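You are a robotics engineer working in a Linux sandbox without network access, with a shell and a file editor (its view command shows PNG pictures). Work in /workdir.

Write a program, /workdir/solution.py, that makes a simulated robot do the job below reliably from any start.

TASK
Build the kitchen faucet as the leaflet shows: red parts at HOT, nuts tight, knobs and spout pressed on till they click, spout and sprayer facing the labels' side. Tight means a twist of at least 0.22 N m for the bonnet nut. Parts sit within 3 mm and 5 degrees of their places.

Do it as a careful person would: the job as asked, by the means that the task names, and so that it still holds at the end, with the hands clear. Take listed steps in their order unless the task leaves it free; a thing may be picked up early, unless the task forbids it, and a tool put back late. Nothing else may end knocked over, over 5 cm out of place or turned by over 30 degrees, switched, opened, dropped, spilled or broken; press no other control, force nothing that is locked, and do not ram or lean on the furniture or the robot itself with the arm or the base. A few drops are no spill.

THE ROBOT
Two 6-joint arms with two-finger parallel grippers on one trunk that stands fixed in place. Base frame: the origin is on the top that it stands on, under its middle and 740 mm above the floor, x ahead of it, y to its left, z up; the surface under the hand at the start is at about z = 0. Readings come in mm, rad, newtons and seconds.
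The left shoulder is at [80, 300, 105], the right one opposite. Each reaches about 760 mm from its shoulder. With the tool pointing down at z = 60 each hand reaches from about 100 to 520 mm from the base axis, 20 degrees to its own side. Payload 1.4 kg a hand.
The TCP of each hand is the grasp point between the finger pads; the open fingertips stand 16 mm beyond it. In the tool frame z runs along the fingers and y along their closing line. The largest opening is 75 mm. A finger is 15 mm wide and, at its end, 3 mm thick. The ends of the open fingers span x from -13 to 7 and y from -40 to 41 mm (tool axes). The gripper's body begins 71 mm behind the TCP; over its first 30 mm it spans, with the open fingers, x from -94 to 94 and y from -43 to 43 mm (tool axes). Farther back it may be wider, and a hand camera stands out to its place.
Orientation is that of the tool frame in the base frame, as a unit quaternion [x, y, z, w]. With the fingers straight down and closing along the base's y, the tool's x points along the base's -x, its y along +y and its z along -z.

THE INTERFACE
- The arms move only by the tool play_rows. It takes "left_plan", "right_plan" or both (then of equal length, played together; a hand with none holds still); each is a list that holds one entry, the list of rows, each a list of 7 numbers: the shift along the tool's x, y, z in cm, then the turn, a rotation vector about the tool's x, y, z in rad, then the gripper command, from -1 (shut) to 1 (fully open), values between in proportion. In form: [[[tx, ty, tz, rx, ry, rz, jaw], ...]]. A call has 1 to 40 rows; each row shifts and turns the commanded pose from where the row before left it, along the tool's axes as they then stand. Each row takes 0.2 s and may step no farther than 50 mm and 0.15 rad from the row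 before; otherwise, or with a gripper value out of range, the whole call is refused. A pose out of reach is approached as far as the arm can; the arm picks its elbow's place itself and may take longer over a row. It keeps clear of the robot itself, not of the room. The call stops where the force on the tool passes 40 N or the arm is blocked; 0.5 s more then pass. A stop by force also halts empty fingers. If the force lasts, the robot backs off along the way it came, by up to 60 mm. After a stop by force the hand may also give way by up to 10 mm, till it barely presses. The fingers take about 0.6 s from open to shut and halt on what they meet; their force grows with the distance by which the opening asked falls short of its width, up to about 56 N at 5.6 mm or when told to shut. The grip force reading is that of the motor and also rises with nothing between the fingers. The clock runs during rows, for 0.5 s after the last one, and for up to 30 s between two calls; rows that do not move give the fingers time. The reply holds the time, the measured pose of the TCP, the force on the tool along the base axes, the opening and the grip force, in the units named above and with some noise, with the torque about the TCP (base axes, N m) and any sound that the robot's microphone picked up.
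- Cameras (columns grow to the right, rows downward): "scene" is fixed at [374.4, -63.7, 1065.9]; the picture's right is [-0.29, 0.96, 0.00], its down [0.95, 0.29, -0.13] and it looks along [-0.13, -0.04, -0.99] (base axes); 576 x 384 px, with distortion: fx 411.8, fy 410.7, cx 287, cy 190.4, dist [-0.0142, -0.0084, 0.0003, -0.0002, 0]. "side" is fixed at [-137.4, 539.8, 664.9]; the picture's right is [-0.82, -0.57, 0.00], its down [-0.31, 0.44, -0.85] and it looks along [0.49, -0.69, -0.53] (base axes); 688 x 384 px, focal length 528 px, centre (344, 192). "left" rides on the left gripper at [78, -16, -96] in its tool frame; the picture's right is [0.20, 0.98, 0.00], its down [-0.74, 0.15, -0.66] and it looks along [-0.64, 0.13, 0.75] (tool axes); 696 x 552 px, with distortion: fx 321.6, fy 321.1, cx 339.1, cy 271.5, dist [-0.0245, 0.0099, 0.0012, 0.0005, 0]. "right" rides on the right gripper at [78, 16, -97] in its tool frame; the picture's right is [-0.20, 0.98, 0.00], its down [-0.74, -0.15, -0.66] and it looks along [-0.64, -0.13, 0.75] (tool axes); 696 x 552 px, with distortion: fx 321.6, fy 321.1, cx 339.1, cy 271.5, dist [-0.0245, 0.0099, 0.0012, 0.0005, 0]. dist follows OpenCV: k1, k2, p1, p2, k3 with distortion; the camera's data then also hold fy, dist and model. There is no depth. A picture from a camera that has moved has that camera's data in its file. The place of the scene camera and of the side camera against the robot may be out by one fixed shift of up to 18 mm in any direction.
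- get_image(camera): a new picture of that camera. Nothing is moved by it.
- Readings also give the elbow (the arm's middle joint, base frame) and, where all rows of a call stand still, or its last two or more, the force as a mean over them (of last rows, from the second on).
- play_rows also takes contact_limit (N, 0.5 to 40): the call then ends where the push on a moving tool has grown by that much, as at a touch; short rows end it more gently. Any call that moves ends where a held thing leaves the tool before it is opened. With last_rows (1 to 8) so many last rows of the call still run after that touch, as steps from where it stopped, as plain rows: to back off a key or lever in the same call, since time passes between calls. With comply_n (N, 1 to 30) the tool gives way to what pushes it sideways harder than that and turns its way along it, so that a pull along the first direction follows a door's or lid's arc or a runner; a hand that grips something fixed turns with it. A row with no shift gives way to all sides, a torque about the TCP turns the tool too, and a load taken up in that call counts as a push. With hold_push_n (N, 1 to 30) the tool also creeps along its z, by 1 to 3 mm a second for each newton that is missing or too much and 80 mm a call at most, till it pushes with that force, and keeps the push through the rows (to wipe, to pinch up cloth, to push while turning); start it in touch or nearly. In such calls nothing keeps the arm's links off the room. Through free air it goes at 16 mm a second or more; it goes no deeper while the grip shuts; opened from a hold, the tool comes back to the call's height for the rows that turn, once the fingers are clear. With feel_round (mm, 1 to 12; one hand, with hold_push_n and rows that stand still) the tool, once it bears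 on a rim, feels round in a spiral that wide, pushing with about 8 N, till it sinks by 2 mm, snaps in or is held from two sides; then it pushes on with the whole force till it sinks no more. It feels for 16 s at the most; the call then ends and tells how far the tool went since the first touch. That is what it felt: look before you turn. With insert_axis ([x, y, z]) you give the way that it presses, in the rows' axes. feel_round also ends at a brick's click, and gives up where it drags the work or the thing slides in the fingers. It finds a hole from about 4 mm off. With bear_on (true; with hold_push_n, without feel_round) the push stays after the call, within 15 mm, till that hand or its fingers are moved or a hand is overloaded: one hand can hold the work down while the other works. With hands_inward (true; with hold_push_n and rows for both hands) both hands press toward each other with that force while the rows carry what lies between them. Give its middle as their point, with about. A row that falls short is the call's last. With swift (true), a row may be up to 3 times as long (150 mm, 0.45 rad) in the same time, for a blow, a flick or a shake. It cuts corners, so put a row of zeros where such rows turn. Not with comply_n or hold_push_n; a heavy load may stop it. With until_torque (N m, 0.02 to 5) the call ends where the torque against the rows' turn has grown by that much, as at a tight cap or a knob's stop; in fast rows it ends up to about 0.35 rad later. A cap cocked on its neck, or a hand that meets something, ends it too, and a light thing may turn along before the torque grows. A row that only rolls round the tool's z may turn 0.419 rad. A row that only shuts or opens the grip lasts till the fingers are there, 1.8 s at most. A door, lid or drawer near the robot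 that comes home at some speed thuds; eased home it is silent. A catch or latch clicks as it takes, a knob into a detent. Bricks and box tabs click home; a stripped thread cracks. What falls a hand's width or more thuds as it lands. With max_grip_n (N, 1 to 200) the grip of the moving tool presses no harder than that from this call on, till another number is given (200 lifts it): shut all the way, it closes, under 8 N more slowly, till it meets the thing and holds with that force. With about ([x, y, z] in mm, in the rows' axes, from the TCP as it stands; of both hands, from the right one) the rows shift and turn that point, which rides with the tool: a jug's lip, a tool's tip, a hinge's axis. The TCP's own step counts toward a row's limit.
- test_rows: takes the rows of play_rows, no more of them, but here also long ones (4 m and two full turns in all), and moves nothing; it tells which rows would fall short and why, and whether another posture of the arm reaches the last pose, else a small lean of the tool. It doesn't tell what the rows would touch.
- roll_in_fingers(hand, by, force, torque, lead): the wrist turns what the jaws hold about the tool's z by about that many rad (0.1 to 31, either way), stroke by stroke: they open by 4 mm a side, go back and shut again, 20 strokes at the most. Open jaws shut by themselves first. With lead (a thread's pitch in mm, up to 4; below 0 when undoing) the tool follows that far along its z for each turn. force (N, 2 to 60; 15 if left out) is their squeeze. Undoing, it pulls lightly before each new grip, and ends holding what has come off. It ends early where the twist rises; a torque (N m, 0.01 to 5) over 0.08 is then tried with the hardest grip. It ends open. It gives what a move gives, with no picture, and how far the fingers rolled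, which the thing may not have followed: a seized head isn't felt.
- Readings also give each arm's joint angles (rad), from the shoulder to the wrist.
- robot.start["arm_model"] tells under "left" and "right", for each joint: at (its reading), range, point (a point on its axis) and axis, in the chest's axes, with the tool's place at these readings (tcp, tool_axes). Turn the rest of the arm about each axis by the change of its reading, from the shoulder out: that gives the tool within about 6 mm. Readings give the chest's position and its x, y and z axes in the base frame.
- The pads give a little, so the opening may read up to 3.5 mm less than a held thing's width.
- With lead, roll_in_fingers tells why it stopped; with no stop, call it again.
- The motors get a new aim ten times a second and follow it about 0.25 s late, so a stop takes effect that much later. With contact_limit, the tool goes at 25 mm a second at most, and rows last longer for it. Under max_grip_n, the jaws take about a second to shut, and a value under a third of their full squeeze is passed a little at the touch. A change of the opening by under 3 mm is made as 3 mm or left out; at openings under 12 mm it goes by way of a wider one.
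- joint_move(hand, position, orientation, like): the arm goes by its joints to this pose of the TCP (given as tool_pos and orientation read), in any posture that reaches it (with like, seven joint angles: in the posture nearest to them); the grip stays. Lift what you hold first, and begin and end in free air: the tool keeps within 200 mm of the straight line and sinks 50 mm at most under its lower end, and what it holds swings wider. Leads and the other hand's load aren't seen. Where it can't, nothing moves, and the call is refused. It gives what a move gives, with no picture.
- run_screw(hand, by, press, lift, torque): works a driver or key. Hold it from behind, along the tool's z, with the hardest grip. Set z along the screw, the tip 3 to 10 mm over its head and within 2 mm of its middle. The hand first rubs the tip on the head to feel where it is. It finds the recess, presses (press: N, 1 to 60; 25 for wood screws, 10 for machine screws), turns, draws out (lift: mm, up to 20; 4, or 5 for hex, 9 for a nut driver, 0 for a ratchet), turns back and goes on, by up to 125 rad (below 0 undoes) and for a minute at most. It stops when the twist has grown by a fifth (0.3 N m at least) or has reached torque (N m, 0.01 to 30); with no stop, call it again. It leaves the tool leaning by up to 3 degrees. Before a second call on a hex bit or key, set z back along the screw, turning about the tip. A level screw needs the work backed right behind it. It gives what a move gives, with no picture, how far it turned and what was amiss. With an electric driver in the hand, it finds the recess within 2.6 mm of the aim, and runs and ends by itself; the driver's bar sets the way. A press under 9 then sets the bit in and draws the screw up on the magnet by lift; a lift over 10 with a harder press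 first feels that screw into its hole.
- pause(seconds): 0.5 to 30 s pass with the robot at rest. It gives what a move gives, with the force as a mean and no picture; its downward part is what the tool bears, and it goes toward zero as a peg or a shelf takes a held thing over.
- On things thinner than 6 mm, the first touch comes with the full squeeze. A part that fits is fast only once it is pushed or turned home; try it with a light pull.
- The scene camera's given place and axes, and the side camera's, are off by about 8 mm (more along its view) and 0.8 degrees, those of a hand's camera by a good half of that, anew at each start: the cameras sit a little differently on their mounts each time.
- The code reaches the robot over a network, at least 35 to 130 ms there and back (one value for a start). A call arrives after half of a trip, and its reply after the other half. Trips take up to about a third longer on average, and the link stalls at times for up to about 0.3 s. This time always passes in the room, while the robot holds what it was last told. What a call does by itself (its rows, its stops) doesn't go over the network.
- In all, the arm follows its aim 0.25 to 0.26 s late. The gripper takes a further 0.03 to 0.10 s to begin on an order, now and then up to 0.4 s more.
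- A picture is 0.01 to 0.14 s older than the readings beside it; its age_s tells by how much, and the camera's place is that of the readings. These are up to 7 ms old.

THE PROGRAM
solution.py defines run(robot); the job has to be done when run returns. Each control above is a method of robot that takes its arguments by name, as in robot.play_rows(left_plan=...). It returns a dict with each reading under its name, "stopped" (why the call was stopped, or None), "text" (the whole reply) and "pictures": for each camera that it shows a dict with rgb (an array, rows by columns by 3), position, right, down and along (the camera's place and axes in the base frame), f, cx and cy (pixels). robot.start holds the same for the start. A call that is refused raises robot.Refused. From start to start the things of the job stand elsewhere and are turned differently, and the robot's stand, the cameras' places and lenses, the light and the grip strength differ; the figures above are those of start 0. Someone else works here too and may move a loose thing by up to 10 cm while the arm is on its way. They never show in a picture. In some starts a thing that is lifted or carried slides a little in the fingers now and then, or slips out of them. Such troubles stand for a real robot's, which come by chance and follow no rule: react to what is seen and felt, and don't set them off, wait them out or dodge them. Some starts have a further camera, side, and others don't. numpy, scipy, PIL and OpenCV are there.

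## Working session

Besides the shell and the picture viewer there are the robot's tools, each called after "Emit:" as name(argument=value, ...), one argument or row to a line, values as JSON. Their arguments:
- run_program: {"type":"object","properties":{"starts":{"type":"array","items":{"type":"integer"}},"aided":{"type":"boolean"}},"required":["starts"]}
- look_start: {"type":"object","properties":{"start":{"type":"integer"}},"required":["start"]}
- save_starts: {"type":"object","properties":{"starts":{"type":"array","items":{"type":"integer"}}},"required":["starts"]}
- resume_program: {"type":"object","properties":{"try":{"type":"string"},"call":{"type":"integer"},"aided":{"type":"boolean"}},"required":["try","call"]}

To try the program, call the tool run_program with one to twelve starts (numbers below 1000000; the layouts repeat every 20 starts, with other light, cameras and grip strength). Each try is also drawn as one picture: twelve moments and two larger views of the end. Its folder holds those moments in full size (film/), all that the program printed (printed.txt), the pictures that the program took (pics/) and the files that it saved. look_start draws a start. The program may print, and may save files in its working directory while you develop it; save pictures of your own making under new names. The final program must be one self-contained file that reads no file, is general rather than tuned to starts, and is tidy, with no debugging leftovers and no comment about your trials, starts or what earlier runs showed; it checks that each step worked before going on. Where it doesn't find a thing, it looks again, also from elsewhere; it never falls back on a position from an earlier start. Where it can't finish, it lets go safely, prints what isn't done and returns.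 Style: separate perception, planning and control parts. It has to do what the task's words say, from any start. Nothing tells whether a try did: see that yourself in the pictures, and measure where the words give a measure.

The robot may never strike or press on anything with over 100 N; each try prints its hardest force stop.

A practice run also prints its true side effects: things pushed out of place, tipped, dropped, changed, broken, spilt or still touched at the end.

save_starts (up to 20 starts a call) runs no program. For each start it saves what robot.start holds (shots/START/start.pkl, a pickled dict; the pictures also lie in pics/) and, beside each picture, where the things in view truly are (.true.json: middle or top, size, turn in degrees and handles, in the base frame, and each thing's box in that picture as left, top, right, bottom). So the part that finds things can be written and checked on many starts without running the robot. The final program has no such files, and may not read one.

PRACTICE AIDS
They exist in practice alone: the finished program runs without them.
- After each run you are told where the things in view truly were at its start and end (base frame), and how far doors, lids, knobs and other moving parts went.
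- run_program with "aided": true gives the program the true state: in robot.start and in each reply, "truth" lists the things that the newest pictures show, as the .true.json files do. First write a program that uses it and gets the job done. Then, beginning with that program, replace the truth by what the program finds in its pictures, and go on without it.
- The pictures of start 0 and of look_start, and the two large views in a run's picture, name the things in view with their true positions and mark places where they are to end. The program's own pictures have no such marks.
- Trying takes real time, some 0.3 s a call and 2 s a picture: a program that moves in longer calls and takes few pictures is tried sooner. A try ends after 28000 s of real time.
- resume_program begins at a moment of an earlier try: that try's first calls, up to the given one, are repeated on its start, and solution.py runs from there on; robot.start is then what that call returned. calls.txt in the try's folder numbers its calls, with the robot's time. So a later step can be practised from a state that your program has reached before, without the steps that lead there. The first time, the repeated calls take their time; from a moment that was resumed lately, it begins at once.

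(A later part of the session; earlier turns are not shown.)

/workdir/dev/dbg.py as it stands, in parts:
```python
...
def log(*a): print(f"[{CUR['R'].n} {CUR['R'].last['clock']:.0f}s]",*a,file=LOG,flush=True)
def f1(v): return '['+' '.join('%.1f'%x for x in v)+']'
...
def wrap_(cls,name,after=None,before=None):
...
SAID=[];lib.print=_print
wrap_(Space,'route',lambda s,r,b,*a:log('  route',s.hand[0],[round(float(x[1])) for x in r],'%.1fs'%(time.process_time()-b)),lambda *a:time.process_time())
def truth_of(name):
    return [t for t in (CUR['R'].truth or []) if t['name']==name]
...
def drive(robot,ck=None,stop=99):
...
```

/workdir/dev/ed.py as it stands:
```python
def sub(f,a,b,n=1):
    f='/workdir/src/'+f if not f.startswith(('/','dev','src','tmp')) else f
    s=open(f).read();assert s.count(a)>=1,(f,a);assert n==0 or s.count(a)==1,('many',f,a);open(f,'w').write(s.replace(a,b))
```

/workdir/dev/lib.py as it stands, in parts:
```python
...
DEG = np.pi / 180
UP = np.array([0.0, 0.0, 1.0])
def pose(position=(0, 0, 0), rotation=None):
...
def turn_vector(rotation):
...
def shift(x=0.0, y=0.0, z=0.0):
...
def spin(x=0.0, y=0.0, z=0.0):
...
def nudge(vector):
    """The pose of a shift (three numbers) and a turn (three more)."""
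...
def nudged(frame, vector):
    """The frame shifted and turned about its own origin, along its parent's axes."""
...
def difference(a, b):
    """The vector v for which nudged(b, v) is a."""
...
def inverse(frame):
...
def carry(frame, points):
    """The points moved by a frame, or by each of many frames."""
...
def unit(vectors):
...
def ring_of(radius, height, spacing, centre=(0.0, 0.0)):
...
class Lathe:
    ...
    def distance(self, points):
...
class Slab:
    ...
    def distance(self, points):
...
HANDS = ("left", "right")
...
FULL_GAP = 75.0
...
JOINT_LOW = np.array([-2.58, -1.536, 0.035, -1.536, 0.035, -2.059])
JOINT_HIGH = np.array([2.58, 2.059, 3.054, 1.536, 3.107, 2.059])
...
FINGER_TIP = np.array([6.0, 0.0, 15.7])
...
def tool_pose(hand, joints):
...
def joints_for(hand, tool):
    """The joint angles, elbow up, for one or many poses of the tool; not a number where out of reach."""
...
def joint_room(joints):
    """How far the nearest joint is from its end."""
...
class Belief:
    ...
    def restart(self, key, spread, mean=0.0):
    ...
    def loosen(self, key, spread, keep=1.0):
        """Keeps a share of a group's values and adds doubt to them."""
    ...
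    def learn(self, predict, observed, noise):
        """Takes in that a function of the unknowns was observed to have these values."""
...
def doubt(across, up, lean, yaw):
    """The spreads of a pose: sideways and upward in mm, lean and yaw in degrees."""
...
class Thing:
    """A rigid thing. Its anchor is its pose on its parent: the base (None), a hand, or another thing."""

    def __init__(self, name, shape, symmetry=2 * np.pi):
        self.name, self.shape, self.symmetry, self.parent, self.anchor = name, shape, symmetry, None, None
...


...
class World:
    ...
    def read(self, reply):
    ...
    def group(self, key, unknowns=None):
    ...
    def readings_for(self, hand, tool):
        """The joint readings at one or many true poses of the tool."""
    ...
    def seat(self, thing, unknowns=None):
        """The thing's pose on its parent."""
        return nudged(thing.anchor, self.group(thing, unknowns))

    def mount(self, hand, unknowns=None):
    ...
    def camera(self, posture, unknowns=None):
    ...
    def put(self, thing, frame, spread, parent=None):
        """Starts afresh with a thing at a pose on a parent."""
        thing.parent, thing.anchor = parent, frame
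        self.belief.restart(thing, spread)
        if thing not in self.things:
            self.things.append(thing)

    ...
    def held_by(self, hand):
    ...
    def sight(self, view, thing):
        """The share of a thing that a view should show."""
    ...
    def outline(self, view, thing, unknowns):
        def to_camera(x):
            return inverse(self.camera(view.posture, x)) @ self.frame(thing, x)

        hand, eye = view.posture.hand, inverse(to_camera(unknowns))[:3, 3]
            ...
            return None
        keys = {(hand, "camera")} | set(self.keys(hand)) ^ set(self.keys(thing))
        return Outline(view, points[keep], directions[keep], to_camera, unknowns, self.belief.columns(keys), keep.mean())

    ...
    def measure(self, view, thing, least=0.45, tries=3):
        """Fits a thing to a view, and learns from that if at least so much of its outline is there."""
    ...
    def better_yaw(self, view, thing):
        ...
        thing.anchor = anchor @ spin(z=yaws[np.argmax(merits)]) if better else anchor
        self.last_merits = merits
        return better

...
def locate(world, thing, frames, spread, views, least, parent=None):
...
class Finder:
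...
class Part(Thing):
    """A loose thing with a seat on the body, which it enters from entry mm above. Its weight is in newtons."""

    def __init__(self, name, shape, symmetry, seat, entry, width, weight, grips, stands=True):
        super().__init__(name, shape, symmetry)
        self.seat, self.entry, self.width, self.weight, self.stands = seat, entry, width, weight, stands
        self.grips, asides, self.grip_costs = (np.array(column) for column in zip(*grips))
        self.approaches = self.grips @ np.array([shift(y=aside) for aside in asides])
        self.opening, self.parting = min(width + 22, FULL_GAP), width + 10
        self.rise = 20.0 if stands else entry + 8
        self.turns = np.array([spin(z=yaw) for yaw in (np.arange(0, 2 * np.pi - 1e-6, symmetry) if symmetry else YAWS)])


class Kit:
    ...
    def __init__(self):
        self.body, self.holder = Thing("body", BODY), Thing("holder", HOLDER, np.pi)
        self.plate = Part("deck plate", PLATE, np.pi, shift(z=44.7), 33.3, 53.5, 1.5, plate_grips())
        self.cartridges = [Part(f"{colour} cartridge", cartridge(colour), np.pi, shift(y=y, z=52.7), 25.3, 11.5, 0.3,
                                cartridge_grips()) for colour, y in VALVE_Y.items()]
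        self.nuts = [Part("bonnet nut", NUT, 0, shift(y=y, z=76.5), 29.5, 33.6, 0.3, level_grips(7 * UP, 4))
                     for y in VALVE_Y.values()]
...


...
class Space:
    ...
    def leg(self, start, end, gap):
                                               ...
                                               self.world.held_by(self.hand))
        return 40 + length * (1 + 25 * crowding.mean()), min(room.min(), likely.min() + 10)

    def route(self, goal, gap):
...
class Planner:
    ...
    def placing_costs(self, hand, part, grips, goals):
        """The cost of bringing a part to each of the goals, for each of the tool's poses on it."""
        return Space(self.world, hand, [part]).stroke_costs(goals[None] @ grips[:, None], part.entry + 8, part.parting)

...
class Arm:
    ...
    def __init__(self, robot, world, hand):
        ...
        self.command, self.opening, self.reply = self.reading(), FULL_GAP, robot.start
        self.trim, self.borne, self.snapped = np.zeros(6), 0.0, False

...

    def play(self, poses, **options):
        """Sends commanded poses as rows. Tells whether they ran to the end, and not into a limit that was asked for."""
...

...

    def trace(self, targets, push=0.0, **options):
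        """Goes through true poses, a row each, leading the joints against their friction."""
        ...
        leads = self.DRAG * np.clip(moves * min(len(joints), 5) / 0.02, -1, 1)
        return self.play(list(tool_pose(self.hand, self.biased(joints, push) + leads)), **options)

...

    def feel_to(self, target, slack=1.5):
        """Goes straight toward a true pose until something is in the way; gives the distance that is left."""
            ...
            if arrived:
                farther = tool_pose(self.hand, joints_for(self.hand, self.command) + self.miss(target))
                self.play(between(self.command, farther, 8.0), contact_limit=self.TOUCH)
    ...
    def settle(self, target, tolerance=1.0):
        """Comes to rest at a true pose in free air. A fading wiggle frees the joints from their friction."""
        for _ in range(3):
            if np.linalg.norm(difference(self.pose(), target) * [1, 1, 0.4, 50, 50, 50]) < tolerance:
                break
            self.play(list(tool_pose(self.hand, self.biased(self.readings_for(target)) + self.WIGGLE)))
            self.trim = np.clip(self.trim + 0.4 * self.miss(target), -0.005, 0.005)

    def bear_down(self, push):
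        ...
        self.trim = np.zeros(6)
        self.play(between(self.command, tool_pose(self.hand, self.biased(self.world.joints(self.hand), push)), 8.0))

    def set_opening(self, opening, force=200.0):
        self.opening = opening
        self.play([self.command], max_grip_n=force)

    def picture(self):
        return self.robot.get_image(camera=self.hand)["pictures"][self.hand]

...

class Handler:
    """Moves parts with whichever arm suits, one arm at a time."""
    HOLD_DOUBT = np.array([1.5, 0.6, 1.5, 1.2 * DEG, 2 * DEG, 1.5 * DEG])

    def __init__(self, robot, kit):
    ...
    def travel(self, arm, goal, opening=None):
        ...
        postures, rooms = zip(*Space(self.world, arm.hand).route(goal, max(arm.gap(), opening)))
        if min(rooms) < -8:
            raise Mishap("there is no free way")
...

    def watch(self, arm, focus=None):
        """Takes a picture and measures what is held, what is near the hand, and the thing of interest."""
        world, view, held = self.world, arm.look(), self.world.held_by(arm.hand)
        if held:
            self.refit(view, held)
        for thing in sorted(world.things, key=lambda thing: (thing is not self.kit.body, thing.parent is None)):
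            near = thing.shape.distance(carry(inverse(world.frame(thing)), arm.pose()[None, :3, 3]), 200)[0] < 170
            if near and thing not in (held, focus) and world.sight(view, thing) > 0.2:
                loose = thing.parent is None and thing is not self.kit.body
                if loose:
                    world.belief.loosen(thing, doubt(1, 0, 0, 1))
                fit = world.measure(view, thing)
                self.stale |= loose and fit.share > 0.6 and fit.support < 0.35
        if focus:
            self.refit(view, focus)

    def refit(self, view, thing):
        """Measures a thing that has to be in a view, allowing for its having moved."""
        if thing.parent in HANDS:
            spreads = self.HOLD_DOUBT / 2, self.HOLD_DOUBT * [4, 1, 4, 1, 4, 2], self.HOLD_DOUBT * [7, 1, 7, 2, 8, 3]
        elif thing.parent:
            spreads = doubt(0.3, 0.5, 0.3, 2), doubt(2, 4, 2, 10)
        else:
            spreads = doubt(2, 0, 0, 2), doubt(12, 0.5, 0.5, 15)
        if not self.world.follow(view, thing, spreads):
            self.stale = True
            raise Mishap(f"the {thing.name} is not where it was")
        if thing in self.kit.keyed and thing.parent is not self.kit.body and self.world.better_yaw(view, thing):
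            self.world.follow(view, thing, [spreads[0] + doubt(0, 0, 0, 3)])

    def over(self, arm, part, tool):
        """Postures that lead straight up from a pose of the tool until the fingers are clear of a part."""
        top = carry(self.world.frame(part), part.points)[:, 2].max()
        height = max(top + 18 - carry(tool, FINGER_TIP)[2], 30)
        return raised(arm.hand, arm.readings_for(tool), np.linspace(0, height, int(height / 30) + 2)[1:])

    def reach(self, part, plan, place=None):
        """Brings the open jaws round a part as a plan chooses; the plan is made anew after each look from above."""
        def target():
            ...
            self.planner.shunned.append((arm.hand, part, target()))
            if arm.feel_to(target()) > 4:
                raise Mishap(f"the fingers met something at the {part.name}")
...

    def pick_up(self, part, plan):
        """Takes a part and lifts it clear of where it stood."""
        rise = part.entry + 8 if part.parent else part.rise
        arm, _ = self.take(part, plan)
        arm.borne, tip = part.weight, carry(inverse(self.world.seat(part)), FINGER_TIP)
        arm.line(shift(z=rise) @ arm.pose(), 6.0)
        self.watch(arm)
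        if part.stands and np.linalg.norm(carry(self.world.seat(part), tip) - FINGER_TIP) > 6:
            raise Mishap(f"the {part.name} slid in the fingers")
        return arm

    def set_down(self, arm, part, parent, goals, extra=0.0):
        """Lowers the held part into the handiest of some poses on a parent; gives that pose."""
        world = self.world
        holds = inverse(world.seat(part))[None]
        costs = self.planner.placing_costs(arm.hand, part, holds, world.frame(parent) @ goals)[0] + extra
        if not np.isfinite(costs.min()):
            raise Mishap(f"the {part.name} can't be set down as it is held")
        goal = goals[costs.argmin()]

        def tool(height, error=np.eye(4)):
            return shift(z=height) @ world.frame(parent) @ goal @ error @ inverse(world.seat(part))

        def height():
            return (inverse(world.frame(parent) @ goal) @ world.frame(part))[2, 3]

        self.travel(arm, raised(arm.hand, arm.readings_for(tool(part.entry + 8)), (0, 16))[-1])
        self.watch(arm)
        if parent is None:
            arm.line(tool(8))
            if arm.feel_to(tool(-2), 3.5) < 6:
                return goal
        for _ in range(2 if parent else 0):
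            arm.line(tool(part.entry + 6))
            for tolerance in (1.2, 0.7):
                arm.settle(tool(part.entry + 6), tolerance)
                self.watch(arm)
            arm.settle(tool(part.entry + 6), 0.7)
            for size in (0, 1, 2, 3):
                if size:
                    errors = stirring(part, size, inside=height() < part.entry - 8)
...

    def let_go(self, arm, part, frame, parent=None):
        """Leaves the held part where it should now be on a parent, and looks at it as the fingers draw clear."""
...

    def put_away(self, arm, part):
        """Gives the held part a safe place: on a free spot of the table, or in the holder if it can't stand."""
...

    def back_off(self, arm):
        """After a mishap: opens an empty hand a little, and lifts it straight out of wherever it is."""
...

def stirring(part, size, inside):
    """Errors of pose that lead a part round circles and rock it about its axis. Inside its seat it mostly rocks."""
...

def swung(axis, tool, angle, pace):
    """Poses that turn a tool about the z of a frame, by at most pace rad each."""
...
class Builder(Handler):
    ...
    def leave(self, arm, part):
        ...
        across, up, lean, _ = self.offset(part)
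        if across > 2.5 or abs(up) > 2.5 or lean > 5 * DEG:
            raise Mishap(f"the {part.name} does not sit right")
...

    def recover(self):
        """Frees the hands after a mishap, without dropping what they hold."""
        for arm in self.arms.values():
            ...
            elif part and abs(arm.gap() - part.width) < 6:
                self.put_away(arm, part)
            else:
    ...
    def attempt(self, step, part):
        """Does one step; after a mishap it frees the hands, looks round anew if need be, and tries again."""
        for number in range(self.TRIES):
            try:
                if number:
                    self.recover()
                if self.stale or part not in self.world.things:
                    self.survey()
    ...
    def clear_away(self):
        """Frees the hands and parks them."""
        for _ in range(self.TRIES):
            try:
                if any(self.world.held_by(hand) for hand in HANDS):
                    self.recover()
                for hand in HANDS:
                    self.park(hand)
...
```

View /workdir/tmp/a.png

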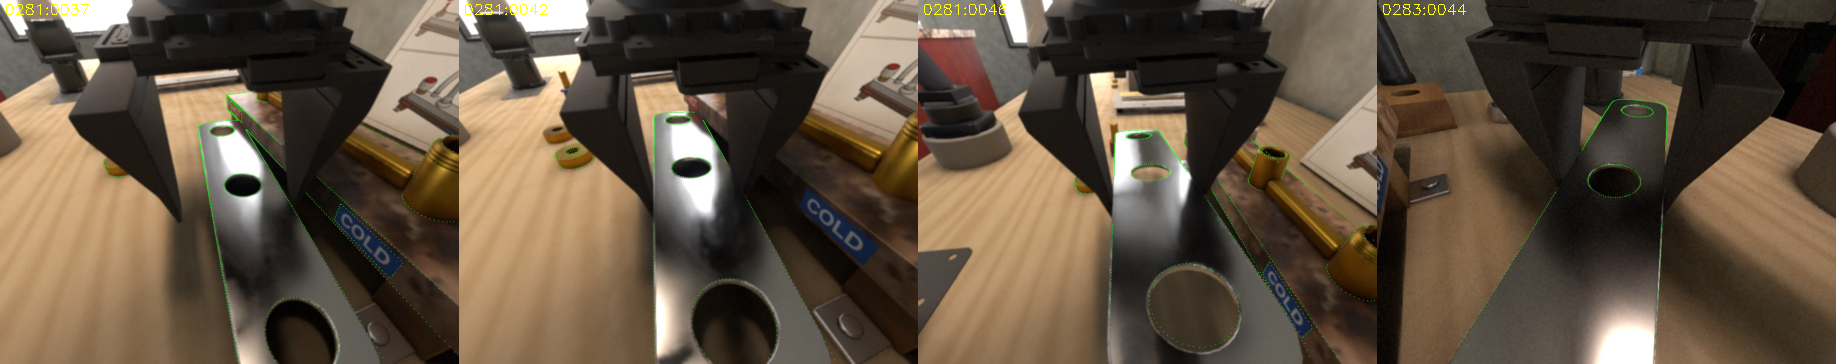

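```bash
cd /workdir && python3 - <<'EOF'
import sys;sys.path.insert(0,'dev')
from ed import sub
# ---------------- world
sub('34_world.py','''    """A rigid thing. Its anchor is its pose on its parent: the base (None), a hand, or another thing."""
''','''    """A rigid thing. Its anchor is its pose on its parent: the base (None), a hand, or another thing."""
    SIZE_DOUBT = 0.001
''')
sub('34_world.py','''        """The thing's pose on its parent."""
        return nudged(thing.anchor, self.group(thing, unknowns))
''','''        """The thing's pose on its parent. In a hand it turns about the fingers, elsewhere about its own origin."""
        change = self.group(thing, unknowns)
        return nudge(change) @ thing.anchor if thing.parent in HANDS else nudged(thing.anchor, change)
''')
sub('34_world.py','''        self.belief.restart(thing, spread)
''','''        self.belief.restart(thing, spread)
        self.belief.restart((thing, "size"), [thing.SIZE_DOUBT])
''')
sub('34_world.py','''        def to_camera(x):
            return inverse(self.camera(view.posture, x)) @ self.frame(thing, x)
''','''        """The edges that a thing should show. It may look a little larger or smaller than it is, as if nearer or farther."""
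        def to_camera(x):
            frame = inverse(self.camera(view.posture, x)) @ self.frame(thing, x)
            return pose(self.group((thing, "size"), x) * carry(frame, thing.shape.middle)) @ frame
''')
sub('34_world.py','keys = {(hand, "camera")} | set','keys = {(hand, "camera"), (thing, "size")} | set')
sub('34_world.py','''        self.last_merits = merits
''','''        self.last_merits = merits  # DEV
''')
# ---------------- parts
sub('45_parts.py','''    """A loose thing with a seat on the body, which it enters from entry mm above. Its weight is in newtons."""

    def __init__(self, name, shape, symmetry, seat, entry, width, weight, grips, stands=True):
        super().__init__(name, shape, symmetry)
        self.seat, self.entry, self.width, self.weight, self.stands = seat, entry, width, weight, stands
''','''    """A loose thing with a seat on the body. The fit is close from entry mm above the seat; a skirt reaches lower."""
    SIZE_DOUBT = 0.01

    def __init__(self, name, shape, symmetry, seat, entry, width, newtons, grips, stands=True, skirt=0.0):
        super().__init__(name, shape, symmetry)
        self.seat, self.entry, self.width, self.weight, self.stands = seat, entry, width, newtons, stands
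        self.clear = entry + skirt + 8
''')
sub('45_parts.py','self.rise = 20.0 if stands else entry + 8','self.rise = 20.0 if stands else self.clear')
sub('45_parts.py','shift(z=44.7), 33.3, 53.5, 1.5, plate_grips())','shift(z=44.7), 11.0, 53.5, 1.5, plate_grips(), skirt=22.3)')
sub('45_parts.py','shift(y=y, z=76.5), 29.5, 33.6, 0.3, level_grips(7 * UP, 4))','shift(y=y, z=76.5), 20.5, 33.6, 0.3, level_grips(7 * UP, 4), skirt=9.0)')
# ---------------- plan
sub('50_plan.py','goals[None] @ grips[:, None], part.entry + 8, part.parting)','goals[None] @ grips[:, None], part.clear, part.parting)')
sub('50_plan.py','''        return 40 + length * (1 + 25 * crowding.mean()), min(room.min(), likely.min() + 10)
''','''        least = min(room[1:-1].min(), likely[1:-1].min() + 15)
        return 40 + length * (1 + 25 * crowding.mean()) + 600 * np.exp(-least / 3), least

    def way_out(self, load):
        """The sideways shift over the table after which a held thing can be lifted without catching anywhere."""
        shifts = np.vstack([np.zeros(3), ring_of(10, 0, 5.3)[0], ring_of(20, 0, 10.5)[0]])
        stages = [(0.5, 0), (1, 0), (1, 10), (1, 20), (1, 35)]
        tools = np.array([[pose(share * way + height * UP) for way in shifts] for share, height in stages])
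        joints = self.world.readings_for(self.hand, tools @ self.world.frame(self.hand))
        rooms = self.rooms(np.nan_to_num(joints).reshape(-1, 6), self.world.gaps[self.hand], load)[0]
        costs = np.exp(-rooms / 3).sum(0).reshape(len(stages), -1).sum(0) + 0.03 * np.linalg.norm(shifts, axis=1)
        return shifts[np.argmin(costs + 100 * (joint_room(joints[1]) < 0))]
''')
# ---------------- arm
s=open('src/60_arm.py').read()
a=s.index('    def play(');b=s.index('    def trace(')
s=s[:a]+'''    def aims(self, joints):
        """The poses to command for one or many sets of joint angles."""
        return tool_pose(self.hand, np.clip(joints, JOINT_LOW + 0.002, JOINT_HIGH - 0.002))

    def call(self, control, **arguments):
        try:
            self.reply = control(**arguments)
        except self.robot.Refused as refusal:
            raise Mishap(f"a move was refused: {refusal}") from refusal
        self.world.read(self.reply)
        self.snapped |= "snap" in self.reply["text"]
        self.adrift = self.adrift or bool(self.reply["stopped"]) or "out of reach" in self.reply["text"]
        return self.reply["text"]

    def play(self, poses, **options):
        """Sends commanded poses as rows. Tells whether they ran to the end, and not into a limit that was asked for."""
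        jaw = float(np.clip(2 * self.opening / FULL_GAP - 1, -1, 1))
        poses = [step for a, b in zip([self.command, *poses], poses) for step in between(a, b, 48.0)]
        for first in range(0, len(poses), 40):
            way = [self.command] + poses[first:first + 40]
            steps = [inverse(a) @ b for a, b in zip(way, way[1:])]
            rows = [[*map(float, step[:3, 3] / 10), *map(float, turn_vector(step[:3, :3])), jaw] for step in steps]
            text = self.call(self.robot.play_rows, **{self.hand + "_plan": [rows]}, **options)
            self.command = way[-1]
            if "on the row's line" in text:
                passed = [p for a, b in zip(way, way[1:]) for p in between(a, b, 0.25)]
                self.command = min(passed, key=lambda p: np.linalg.norm((p - self.reading())[:3, 3]))
            elif self.reply["stopped"]:
                self.command = self.reading()
            if self.reply["stopped"]:
                if "asked" not in text:
                    raise Mishap(self.reply["stopped"])
                return False
        return True

    def anchor(self):
        """After a stop the commanded pose is known only roughly; a joint move to where the tool is sets it anew."""
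        if self.adrift:
            here, self.adrift = self.aims(self.biased(self.world.joints(self.hand))), False
            self.call(self.robot.joint_move, hand=self.hand, position=here[:3, 3].tolist(),
                      orientation=Rotation.from_matrix(here[:3, :3]).as_quat().tolist(),
                      like=list(self.reply[self.hand + "_joint angles"]))
            self.command = here

    def follow(self, postures, strides=None):
        """Goes through postures by the joints, starting and ending each leg gently."""
        self.trim = np.zeros(6)
        self.anchor()
        ends, poses = [joints_for(self.hand, self.command)] + [self.biased(joints) for joints in postures], []
        for start, end, stride in zip(ends, ends[1:], strides or [45.0] * len(postures)):
            fine = tool_pose(self.hand, np.linspace(start, end, 21))
            steps = np.array([difference(b, a) for a, b in zip(fine, fine[1:])])
            rows = 20 * np.max([np.linalg.norm(steps[:, :3], axis=1), 320 * np.linalg.norm(steps[:, 3:], axis=1)]) / stride
            paces = np.cumsum([0.5] + [1.0] * max(0, int(np.ceil(rows - 0.75))) + [0.25])
            poses += list(self.aims(start + np.outer(paces / paces[-1], end - start)))
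        self.play(poses)

'''+s[b:]
open('src/60_arm.py','w').write(s)
sub('60_arm.py','self.trim, self.borne, self.snapped = np.zeros(6), 0.0, False','self.trim, self.borne, self.snapped, self.adrift = np.zeros(6), 0.0, False, True')
sub('60_arm.py','self.play(list(tool_pose(self.hand, self.biased(joints, push) + leads)), **options)','self.play(list(self.aims(self.biased(joints, push) + leads)), **options)')
sub('60_arm.py','def feel_to(self, target, slack=1.5):','def feel_to(self, target, slack=2.5):')
sub('60_arm.py','farther = tool_pose(self.hand, joints_for(self.hand, self.command) + self.miss(target))','farther = self.aims(joints_for(self.hand, self.command) + 0.8 * self.miss(target))')
sub('60_arm.py','''        for _ in range(3):
            if np.linalg.norm(difference''','''        self.anchor()
        for _ in range(3):
            if np.linalg.norm(difference''')
sub('60_arm.py','''            self.play(list(tool_pose(self.hand, self.biased(self.readings_for(target)) + self.WIGGLE)))
            self.trim = np.clip(self.trim + 0.4 * self.miss(target), -0.005, 0.005)
''','''            self.play(list(self.aims(self.biased(self.readings_for(target)) + self.WIGGLE)))
            miss = self.miss(target)
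            self.trim = np.clip(self.trim + 0.8 * miss - 0.5 * np.clip(miss, -0.004, 0.004), -0.012, 0.012)
''')
sub('60_arm.py','between(self.command, tool_pose(self.hand, self.biased(self.world.joints(self.hand), push)), 8.0))','between(self.command, self.aims(self.biased(self.world.joints(self.hand), push)), 8.0))')
sub('60_arm.py','''        self.play([self.command], max_grip_n=force)
''','''        self.play([self.command], max_grip_n=force)
        if opening:
            self.anchor()
''')
# ---------------- job
sub('70_job.py','''class Handler:
    """Moves parts with whichever arm suits, one arm at a time."""
    HOLD_DOUBT = np.array([1.5, 0.6, 1.5, 1.2 * DEG, 2 * DEG, 1.5 * DEG])
''','''class Placing:
    """A held part and the pose on a parent that it is to reach."""

    def __init__(self, world, part, parent, goal):
        self.world, self.part, self.parent, self.goal = world, part, parent, goal

    def offset(self, unknowns=None):
        """Where the part is, seen from its goal."""
        return (inverse(self.world.frame(self.parent, unknowns) @ self.goal) @ self.world.frame(self.part, unknowns))[:3, 3]

    def tool(self, height, aside=np.zeros(3), turned=np.eye(4)):
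        """The tool's pose that has the part so high over its goal."""
        return pose(aside + height * UP) @ self.world.frame(self.parent) @ self.goal @ turned @ inverse(self.world.seat(self.part))

    def search(self):
        """Places to try, beside the goal: a camera is least sure along its line of sight."""
        ahead = unit((self.world.frame(self.part) - self.world.camera(self.world.postures[self.part.parent]))[:3, 3] * [1, 1, 0])
        pattern = np.array([(0, 0), (0, 0), (1, 0), (-1, 0), (0, 1), (0, -1), (2, 0), (-2, 0)])
        return 1.8 * pattern @ [ahead, np.cross(UP, ahead)]

    def entered(self):
        """Whether the part, where it came to rest, is in its seat or on the rim; either says more about where it is."""
        height, entry = self.offset()[2], self.part.entry
        inside = height < max(entry - 6, entry / 2)
        if inside:
            self.world.belief.learn(lambda x: self.offset(x)[:2], np.zeros(2), 0.5)
        elif height < entry + 6:
            self.world.belief.learn(lambda x: self.offset(x)[2:], np.array([entry]), 0.5)
        return inside

    def rocking(self, size):
        """Poses of the tool that rock the part about its axis and a little across it."""
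        angles, reach = np.linspace(0, 2 * np.pi, 10 + 8 * size), np.linalg.norm(self.part.points[:, :2], axis=1).max()
        turns = size * np.c_[0.01 * np.sin(2 * angles), 0.01 * np.sin(3 * angles), 1.5 / reach * np.sin(angles)]
        return [self.tool(self.offset()[2], turned=spin(*vector)) for vector in turns]


class Handler:
    """Moves parts with whichever arm suits, one arm at a time."""
    HOLD_DOUBT = np.array([1.2, 0.5, 1.2, 1.2 * DEG, 2 * DEG, 1.5 * DEG])
''')
sub('70_job.py','if min(rooms) < -8:','if min(rooms) < -6:')
s=open('src/70_job.py').read()
a=s.index('    def watch(');b=s.index('    def over(')
s=s[:a]+'''    def watch(self, arm, focus=None):
        """Takes a picture and measures what is held, what is near the hand, and the thing of interest."""
        world, view, held = self.world, arm.look(), self.world.held_by(arm.hand)
        if held:
            self.check_hold(arm, view, held)
        for thing in sorted(world.things, key=lambda thing: (thing is not self.kit.body, thing.parent is None)):
            near = thing.shape.distance(carry(inverse(world.frame(thing)), arm.pose()[None, :3, 3]), 200)[0] < 170
            if near and thing not in (held, focus) and world.sight(view, thing) > 0.2:
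                loose = thing.parent is None and thing is not self.kit.body
                if loose:
                    world.belief.loosen(thing, doubt(1, 0, 0, 1))
                fit = world.measure(view, thing)
                self.stale |= loose and fit.share > 0.6 and fit.support < 0.35
        if focus:
            spreads = (doubt(0.3, 0.5, 0.3, 2), doubt(2, 4, 2, 10)) if focus.parent else (doubt(2, 0, 0, 2), doubt(12, 0.5, 0.5, 15))
            if not self.refit(view, focus, spreads):
                self.stale = True
                raise Mishap(f"the {focus.name} is not where it was")

    def refit(self, view, thing, spreads):
        """Measures a thing that may have moved; tells whether it was found."""
        found = self.world.follow(view, thing, spreads)
        if found and thing in self.kit.keyed and thing.parent is not self.kit.body and self.world.better_yaw(view, thing):
            self.world.follow(view, thing, [spreads[0] + doubt(0, 0, 0, 3)])
        return found

    def check_hold(self, arm, view, part):
        """Measures how a part sits in the fingers: it may have slid, or swung about their closing line."""
        if abs(arm.gap() - part.width) > 6:
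            raise Mishap(f"the {part.name} has left the fingers")
        wide = self.HOLD_DOUBT * [4, 1, 4, 1, 3, 2]
        if not self.refit(view, part, (self.HOLD_DOUBT / 2, wide, wide * [2, 1, 2, 2, 1.5, 1.5])):
            hold = self.world.seat(part)
            frames = [spin(y=angle) @ hold for angle in np.arange(-48, 49, 12) * DEG]
            if not locate(self.world, part, frames, wide, [view], Finder.LEAST, arm.hand):
                self.world.put(part, hold, self.HOLD_DOUBT, arm.hand)

'''+s[b:]
a=s.index('    def pick_up(');b=s.index('    def let_go(')
s=s[:a]+'''    def pick_up(self, part, plan):
        """Takes a part and lifts it clear of where it stood; from under an edge it is first drawn out."""
        rise, on_table = part.clear if part.parent else part.rise, part.stands and not part.parent
        arm, _ = self.take(part, plan)
        way = Space(self.world, arm.hand).way_out(part) if on_table else np.zeros(3)
        arm.borne, tip, start = part.weight, carry(inverse(self.world.seat(part)), FINGER_TIP), arm.pose()
        if way.any():
            arm.line(pose(way) @ start, 4.0)
        arm.line(pose(way + rise * UP) @ start, 6.0)
        self.watch(arm)
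        if part.stands and np.linalg.norm(carry(self.world.seat(part), tip) - FINGER_TIP) > 6:
            raise Mishap(f"the {part.name} slid in the fingers")
        return arm

    def set_down(self, arm, part, parent, goals, extra=0.0):
        """Lowers the held part into the handiest of some poses on a parent; gives that pose."""
        holds = inverse(self.world.seat(part))[None]
        costs = self.planner.placing_costs(arm.hand, part, holds, self.world.frame(parent) @ goals)[0] + extra
        if not np.isfinite(costs.min()):
            raise Mishap(f"the {part.name} can't be set down as it is held")
        placing = Placing(self.world, part, parent, goals[costs.argmin()])
        self.travel(arm, raised(arm.hand, arm.readings_for(placing.tool(part.clear)), (0, 16))[-1])
        self.watch(arm)
        arm.line(placing.tool(part.clear if parent else 8))
        if not (self.insert(arm, placing) if parent else arm.feel_to(placing.tool(-2), 3.5) < 7):
            arm.line(placing.tool(part.clear))
            raise Mishap(f"the {part.name} does not go into its place")
        return placing.goal

    def insert(self, arm, placing):
        """Lines a part up by sight and lowers it; where it lands on the rim it is lifted and tried again nearby."""
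        hover = placing.part.entry + 6
        for number, aside in enumerate(placing.search()):
            arm.line(placing.tool(hover, aside))
            for tolerance in (0.7,) if number else (1.5, 0.7):
                arm.settle(placing.tool(hover, aside), tolerance)
                self.watch(arm)
            arm.settle(placing.tool(hover, aside), 0.7)
            for size in range(4):
                if size:
                    arm.trace(placing.rocking(size), 5.0, until_torque=0.25)
                arm.feel_to(placing.tool(-2, aside * (size == 0)), 3.5)
                self.watch(arm)
                if not placing.entered():
                    break
                if placing.offset()[2] < 2.4:
                    return True
        return False

'''+s[b:]
a=s.index('    def put_away(');b=s.index('    def back_off(')
s=s[:a]+'''    def put_away(self, arm, part, in_holder):
        """Gives the held part a safe place: a free hole of the holder, or a free spot of the table."""
        world, holder = self.world, self.kit.holder
        if in_holder and (holes := self.finder.holes()):
            goals = np.array([inverse(world.frame(holder)) @ hole @ spin(z=yaw) for hole in holes for yaw in YAWS])
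            goal = world.frame(holder) @ self.set_down(arm, part, holder, goals)
        else:
            goals = (self.planner.table_spots(part, 12, world.frame(part)[:2, 3])[:, None] @ part.turns).reshape(-1, 4, 4)
            goal = self.set_down(arm, part, None, goals, np.linalg.norm((goals - world.frame(part))[:, :3], axis=(1, 2)) / 200)
        self.let_go(arm, part, goal)

'''+s[b:]
a=s.index('def stirring(');b=s.index('def swung(')
s=s[:a]+s[b:]
open('src/70_job.py','w').write(s)
sub('70_job.py','if arm.feel_to(target()) > 4:','if arm.feel_to(target()) > 5:')
sub('70_job.py','if across > 2.5 or abs(up) > 2.5 or','if across > 3 or abs(up) > 3.5 or')
sub('70_job.py','''    def recover(self):
        """Frees the hands after a mishap, without dropping what they hold."""''','''    def recover(self, last_resort=False):
        """Frees the hands after a mishap, without dropping what they hold."""''')
sub('70_job.py','self.put_away(arm, part)','self.put_away(arm, part, not part.stands and not last_resort)')
sub('70_job.py','''        for _ in range(self.TRIES):
            try:
                if any(self.world.held_by(hand) for hand in HANDS):
                    self.recover()
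''','''        for number in range(self.TRIES):
            try:
                if any(self.world.held_by(hand) for hand in HANDS):
                    self.recover(number > 1)
''')
# ---------------- dbg
sub('dev/dbg.py','''wrap_(Space,'route',lambda s,r,b,*a:log('  route',s.hand[0],[round(float(x[1])) for x in r],'%.1fs'%(time.process_time()-b)),lambda *a:time.process_time())
''','''def routed(s,r,b,goal,gap):
    who=[];q=s.world.joints(s.hand);names=['stand']+[t.name for t in s.world.things if t.parent not in HANDS]+['table','other arm','own arm','maybe','clutter']
    for node,room in r:
        if room<5:
            k,p,l=s.rooms(np.linspace(q,node,14),gap,s.world.held_by(s.hand));m=np.vstack([k,p*0+40,l+15])[:,1:-1];i=np.unravel_index(m.argmin(),m.shape);who.append('%s@%d'%(names[i[0]],i[1]))
        q=node
    log('  route' if not who else '  tight',s.hand[0],[round(float(x[1])) for x in r],*who)
wrap_(Space,'route',routed)
wrap_(Space,'way_out',lambda s,r,b,*a:log('  way_out',f1(r)) if r.any() else None)
wrap_(Placing,'entered',lambda s,r,b:log('  entered' if r else '  RIM',s.part.name,f1(b),'->',f1(s.offset())),lambda s:s.offset())
''')
EOF
python3 build.py; cat > solution.py <<'EOF'
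import sys; sys.path.insert(0,'/workdir/dev')
from dbg import *
def run(robot):
    drive(robot)
EOF
sed -i "s/find|>>/find|RIM|tight|way_out|>>/" lg; cd /tmp && python3 -c "
import sys; sys.path.insert(0,'/workdir/dev')
import dbg"; grep -n "def carry" -A3 /workdir/dev/lib.py | head -5
```

```text
69:def carry(frame, points):
70-    """The points moved by a frame, or by each of many frames."""
71-    return points @ np.swapaxes(frame[..., :3, :3], -1, -2) + (frame[:3, 3] if frame.ndim == 2 else frame[..., None, :3, 3])
72-
--
```

Emit:
run_program(
  starts=[1,2,3,4],
)

```text
start 1: the program ran to its end; ended at 909 s after 521 calls; force stops 0; side effects: none; picture: runs/030_start1/film.png
truly, at the start (base frame, mm): deck plate middle [294.0, -220.0, 13.0], turned -97.0 degrees; red cartridge middle [228.0, -32.0, 27.0], turned -85.0 degrees; blue cartridge middle [173.0, 104.0, 27.0], turned -179.0 degrees; spout ring middle [247.0, -477.0, 8.0], turned 165.0 degrees; side sprayer middle [167.0, -465.0, 60.0], turned 69.0 degrees; bonnet nut middle [192.0, -113.0, 6.0], turned 23.0 degrees; red knob middle [450.0, -18.0, 19.0], turned 15.0 degrees; bonnet nut middle [169.0, -44.0, 6.0], turned 59.0 degrees; blue knob middle [529.0, 84.0, 19.0], turned -4.0 degrees; spout middle [422.0, -382.0, 101.0], turned -161.0 degrees; panel cover middle [345.0, 245.0, 30.0], turned -180.0 degrees; cover rest middle [345.0, 245.0, 9.0], turned -90.0 degrees; faucet leaflet middle [606.0, -306.0, 133.0], turned -90.0 degrees; parts holder middle [390.0, -458.0, 15.0], turned -71.0 degrees; panel leaflet middle [614.0, 520.0, 133.0], turned -90.0 degrees
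truly, at the end (base frame, mm): deck plate middle [376.0, -194.0, 58.0], turned -90.0 degrees; red cartridge middle [375.0, -94.0, 80.0], turned -93.0 degrees; blue cartridge middle [375.0, -297.0, 80.0], turned 88.0 degrees; spout ring middle [375.0, -196.0, 78.0], turned 119.0 degrees; side sprayer middle [369.0, -367.0, 89.0], turned -90.0 degrees; bonnet nut middle [375.0, -297.0, 77.0], turned -159.0 degrees; red knob middle [375.0, -94.0, 107.0], turned 29.0 degrees; bonnet nut middle [375.0, -93.0, 77.0], turned 84.0 degrees; blue knob middle [375.0, -297.0, 107.0], turned -76.0 degrees; spout middle [316.0, -195.0, 149.0], turned -90.0 degrees; parts holder middle [389.0, -457.0, 15.0], turned -71.0 degrees
DONE surveys 1 |

start 2: the program ran to its end; ended at 1238 s after 662 calls; force stops 0; side effects: none; picture: runs/030_start2/film.png
truly, at the start (base frame, mm): deck plate middle [207.0, -86.0, 13.0], turned -91.0 degrees; red cartridge middle [272.0, -175.0, 27.0], turned -4.0 degrees; blue cartridge middle [500.0, 38.0, 27.0], turned 62.0 degrees; spout ring middle [228.0, -394.0, 8.0], turned -53.0 degrees; side sprayer middle [329.0, -431.0, 60.0], turned -169.0 degrees; bonnet nut middle [83.0, 9.0, 6.0], turned -129.0 degrees; red knob middle [444.0, 139.0, 19.0], turned -117.0 degrees; bonnet nut middle [220.0, 124.0, 6.0], turned -86.0 degrees; blue knob middle [573.0, 193.0, 19.0], turned 135.0 degrees; spout middle [429.0, -284.0, 101.0], turned 175.0 degrees; panel cover middle [345.0, 345.0, 30.0], turned -180.0 degrees; parts holder middle [369.0, -340.0, 15.0], turned -95.0 degrees; cover rest middle [345.0, 345.0, 9.0], turned -90.0 degrees; faucet leaflet middle [595.0, -216.0, 133.0], turned -85.0 degrees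; panel leaflet middle [614.0, 620.0, 133.0], turned -90.0 degrees
truly, at the end (base frame, mm): deck plate middle [374.0, -94.0, 58.0], turned -90.0 degrees; blue cartridge middle [375.0, -197.0, 80.0], turned 88.0 degrees; spout ring middle [375.0, -94.0, 78.0], turned -39.0 degrees; side sprayer middle [370.0, -267.0, 89.0], turned -90.0 degrees; bonnet nut middle [375.0, -197.0, 77.0], turned -1.0 degrees; red knob middle [375.0, 7.0, 107.0], turned -44.0 degrees; bonnet nut middle [375.0, 7.0, 77.0], turned -45.0 degrees; blue knob middle [375.0, -197.0, 107.0], turned 102.0 degrees; spout middle [316.0, -95.0, 149.0], turned -90.0 degrees; panel cover middle [345.0, 345.0, 30.0], turned -180.0 degrees
DONE surveys 2 | seat blue knob: the blue knob can't be set down as it is held | press spout: the spout is not where it was

start 3: the program ran to its end; ended at 1722 s after 952 calls; force stops 0; side effects: none; picture: runs/030_start3/film.png
truly, at the start (base frame, mm): deck plate middle [183.0, -95.0, 13.0], turned -136.0 degrees; red cartridge middle [355.0, 224.0, 27.0], turned 99.0 degrees; blue cartridge middle [210.0, 213.0, 27.0], turned -21.0 degrees; spout ring middle [195.0, -291.0, 8.0], turned 132.0 degrees; side sprayer middle [289.0, -357.0, 60.0], turned 148.0 degrees; bonnet nut middle [274.0, 262.0, 6.0], turned 23.0 degrees; red knob middle [316.0, 120.0, 19.0], turned 88.0 degrees; bonnet nut middle [191.0, 156.0, 6.0], turned -161.0 degrees; blue knob middle [440.0, 251.0, 19.0], turned 20.0 degrees; spout middle [387.0, -250.0, 100.0], turned -178.0 degrees; parts holder middle [334.0, -313.0, 15.0], turned -88.0 degrees; panel cover middle [295.0, 395.0, 30.0], turned -180.0 degrees; cover rest middle [295.0,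 395.0, 9.0], turned -90.0 degrees; faucet leaflet middle [564.0, -47.0, 133.0], turned -90.0 degrees; panel leaflet middle [564.0, 670.0, 133.0], turned -90.0 degrees
truly, at the end (base frame, mm): deck plate middle [325.0, -45.0, 58.0], turned -90.0 degrees; red cartridge middle [325.0, 57.0, 80.0], turned 88.0 degrees; blue cartridge middle [325.0, -146.0, 80.0], turned -92.0 degrees; spout ring middle [325.0, -45.0, 78.0], turned 42.0 degrees; side sprayer middle [289.0, -361.0, 60.0], turned 156.0 degrees; bonnet nut middle [325.0, 57.0, 77.0], turned 8.0 degrees; red knob middle [325.0, 57.0, 107.0], turned -176.0 degrees; bonnet nut middle [325.0, -147.0, 77.0], turned -131.0 degrees; blue knob middle [325.0, -146.0, 107.0], turned -38.0 degrees; spout middle [266.0, -43.0, 149.0], turned -92.0 degrees; panel cover middle [295.0, 395.0, 30.0], turned -180.0 degrees; cover rest middle [295.0, 395.0, 9.0], turned -90.0 degrees
FAILED at 14 surveys 6 | seat deck plate: the deck plate does not go into its place | press spout: the spout does not click | press spout: the spout does not click | press spout: the spout does not click | press spout: the spout does not click | press spout: the spout does not click | press spout: the spout does not click

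start 4: the program ran to its end; ended at 971 s after 517 calls; force stops 0; side effects: none; picture: runs/030_start4/film.png
truly, at the start (base frame, mm): deck plate middle [186.0, -126.0, 13.0], turned 61.0 degrees; red cartridge middle [281.0, 165.0, 27.0], turned -110.0 degrees; blue cartridge middle [319.0, -43.0, 27.0], turned -164.0 degrees; spout ring middle [209.0, -350.0, 8.0], turned 57.0 degrees; side sprayer middle [426.0, -404.0, 60.0], turned -112.0 degrees; bonnet nut middle [251.0, 93.0, 6.0], turned -44.0 degrees; red knob middle [403.0, 141.0, 19.0], turned -180.0 degrees; bonnet nut middle [349.0, 272.0, 6.0], turned 161.0 degrees; blue knob middle [446.0, 242.0, 19.0], turned 42.0 degrees; spout middle [451.0, -272.0, 101.0], turned 173.0 degrees; parts holder middle [388.0, -325.0, 15.0], turned -97.0 degrees; panel cover middle [345.0, 395.0, 30.0], turned -180.0 degrees; cover rest middle [345.0, 395.0, 9.0], turned -90.0 degrees; faucet leaflet middle [607.0, -90.0, 133.0], turned -90.0 degrees; panel leaflet middle [614.0, 670.0, 133.0], turned -90.0 degrees
truly, at the end (base frame, mm): deck plate middle [374.0, -45.0, 58.0], turned 90.0 degrees; red cartridge middle [375.0, 57.0, 80.0], turned -92.0 degrees; blue cartridge middle [375.0, -147.0, 80.0], turned -93.0 degrees; spout ring middle [209.0, -350.0, 8.0], turned 57.0 degrees; side sprayer middle [426.0, -404.0, 60.0], turned -112.0 degrees; bonnet nut middle [375.0, -147.0, 77.0], turned -122.0 degrees; red knob middle [375.0, 57.0, 107.0], turned 164.0 degrees; bonnet nut middle [375.0, 57.0, 77.0], turned 12.0 degrees; blue knob middle [446.0, 217.0, 19.0], turned 51.0 degrees; spout middle [451.0, -272.0, 101.0], turned 173.0 degrees; panel cover middle [345.0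, 395.0, 30.0], turned -180.0 degrees; cover rest middle [345.0, 395.0, 9.0], turned -90.0 degrees
FAILED at 9 surveys 2 | seat red knob: the fingers met something at the red knob | seat blue knob: the blue knob can't be set down as it is held | seat blue knob: the blue knob can't be set down as it is held | seat blue knob: the blue knob can't be set down as it is held | seat blue knob: the blue knob can't be set down as it is held | seat blue knob: the blue knob can't be set down as it is held | seat blue knob: the blue knob can't be set down as it is held
```

```bash
cd /workdir; for r in 1 2; do echo == $r; ./lg 030_start$r 0 2000 e | grep -v "STEP\|torque grew" | cut -c1-130; done
```

```text
== 1
33 find spout 0.49
33 find red cartridge 0.47
33 find blue cartridge 0.44
33 find spout ring 0.43
42 way_out [-10.0 -17.3 0.0]
45 tight r [-3, -1, 29, 7] body@5 body@4
340 >> heard: snap
385 >> heard: snap
461 >> heard: snap
== 2
238 way_out [10.0 0.0 0.0]
321 tight r [2, 17, 35] spout@0
372 >> heard: snap
387 !! seat blue knob: the blue knob can't be set down as it is held
443 >> heard: snap
505 RIM spout [-4.8 -1.2 24.8] -> [-5.3 -1.3 22.7]
517 RIM spout [-6.3 2.9 21.7] -> [-6.0 2.9 22.3]
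579 !! press spout: the spout is not where it was
629 >> heard: snap
```

```bash
cd /workdir && for r in 3 4; do echo == $r; ./lg 030_start$r 0 2000 e | grep -v "torque grew" | cut -c1-130 | head -60; done
```

```text
== 3
0 STEP 0 seat deck plate
41 way_out [-17.3 10.0 0.0]
44 tight l [-5, 28, 23] body@2
62 RIM deck plate [-8.9 41.8 23.0] -> [-8.9 41.8 23.0]
74 RIM deck plate [-5.5 40.8 14.7] -> [-5.7 42.6 12.1]
88 RIM deck plate [-4.0 44.1 13.2] -> [-3.9 44.1 11.9]
101 RIM deck plate [-6.6 46.8 32.8] -> [-6.6 46.8 32.8]
113 RIM deck plate [-7.8 44.7 32.6] -> [-7.8 44.7 32.6]
125 RIM deck plate [-7.4 44.5 35.5] -> [-7.4 44.5 35.5]
138 RIM deck plate [-6.5 44.9 29.8] -> [-6.5 44.9 29.8]
150 RIM deck plate [-20.4 37.6 43.4] -> [-20.4 37.6 43.4]
151 !! seat deck plate: the deck plate does not go into its place
192 STEP 1 seat red cartridge
218 STEP 2 seat blue cartridge
250 STEP 3 seat bonnet nut
279 STEP 4 tighten bonnet nut
337 STEP 5 seat bonnet nut
368 STEP 6 tighten bonnet nut
419 STEP 7 seat red knob
428 way_out [0.0 20.0 0.0]
446 STEP 8 press red knob
457 >> heard: snap
462 STEP 9 seat blue knob
488 STEP 10 press blue knob
507 >> heard: snap
512 STEP 11 seat spout ring
550 STEP 12 seat spout
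590 STEP 13 face spout
625 STEP 14 press spout
647 >> heard: snap
652 !! press spout: the spout does not click
712 !! press spout: the spout does not click
774 !! press spout: the spout does not click
831 !! press spout: the spout does not click
892 !! press spout: the spout does not click
951 !! press spout: the spout does not click
== 4
0 STEP 0 seat deck plate
66 STEP 1 seat red cartridge
92 STEP 2 seat blue cartridge
106 way_out [-20.0 0.0 0.0]
125 STEP 3 seat bonnet nut
156 STEP 4 tighten bonnet nut
206 STEP 5 seat bonnet nut
242 STEP 6 tighten bonnet nut
291 STEP 7 seat red knob
306 !! seat red knob: the fingers met something at the red knob
374 STEP 8 press red knob
386 >> heard: snap
391 STEP 9 seat blue knob
403 !! seat blue knob: the blue knob can't be set down as it is held
423 !! seat blue knob: the blue knob can't be set down as it is held
445 !! seat blue knob: the blue knob can't be set down as it is held
465 !! seat blue knob: the blue knob can't be set down as it is held
485 !! seat blue knob: the blue knob can't be set down as it is held
505 !! seat blue knob: the blue knob can't be set down as it is held
```

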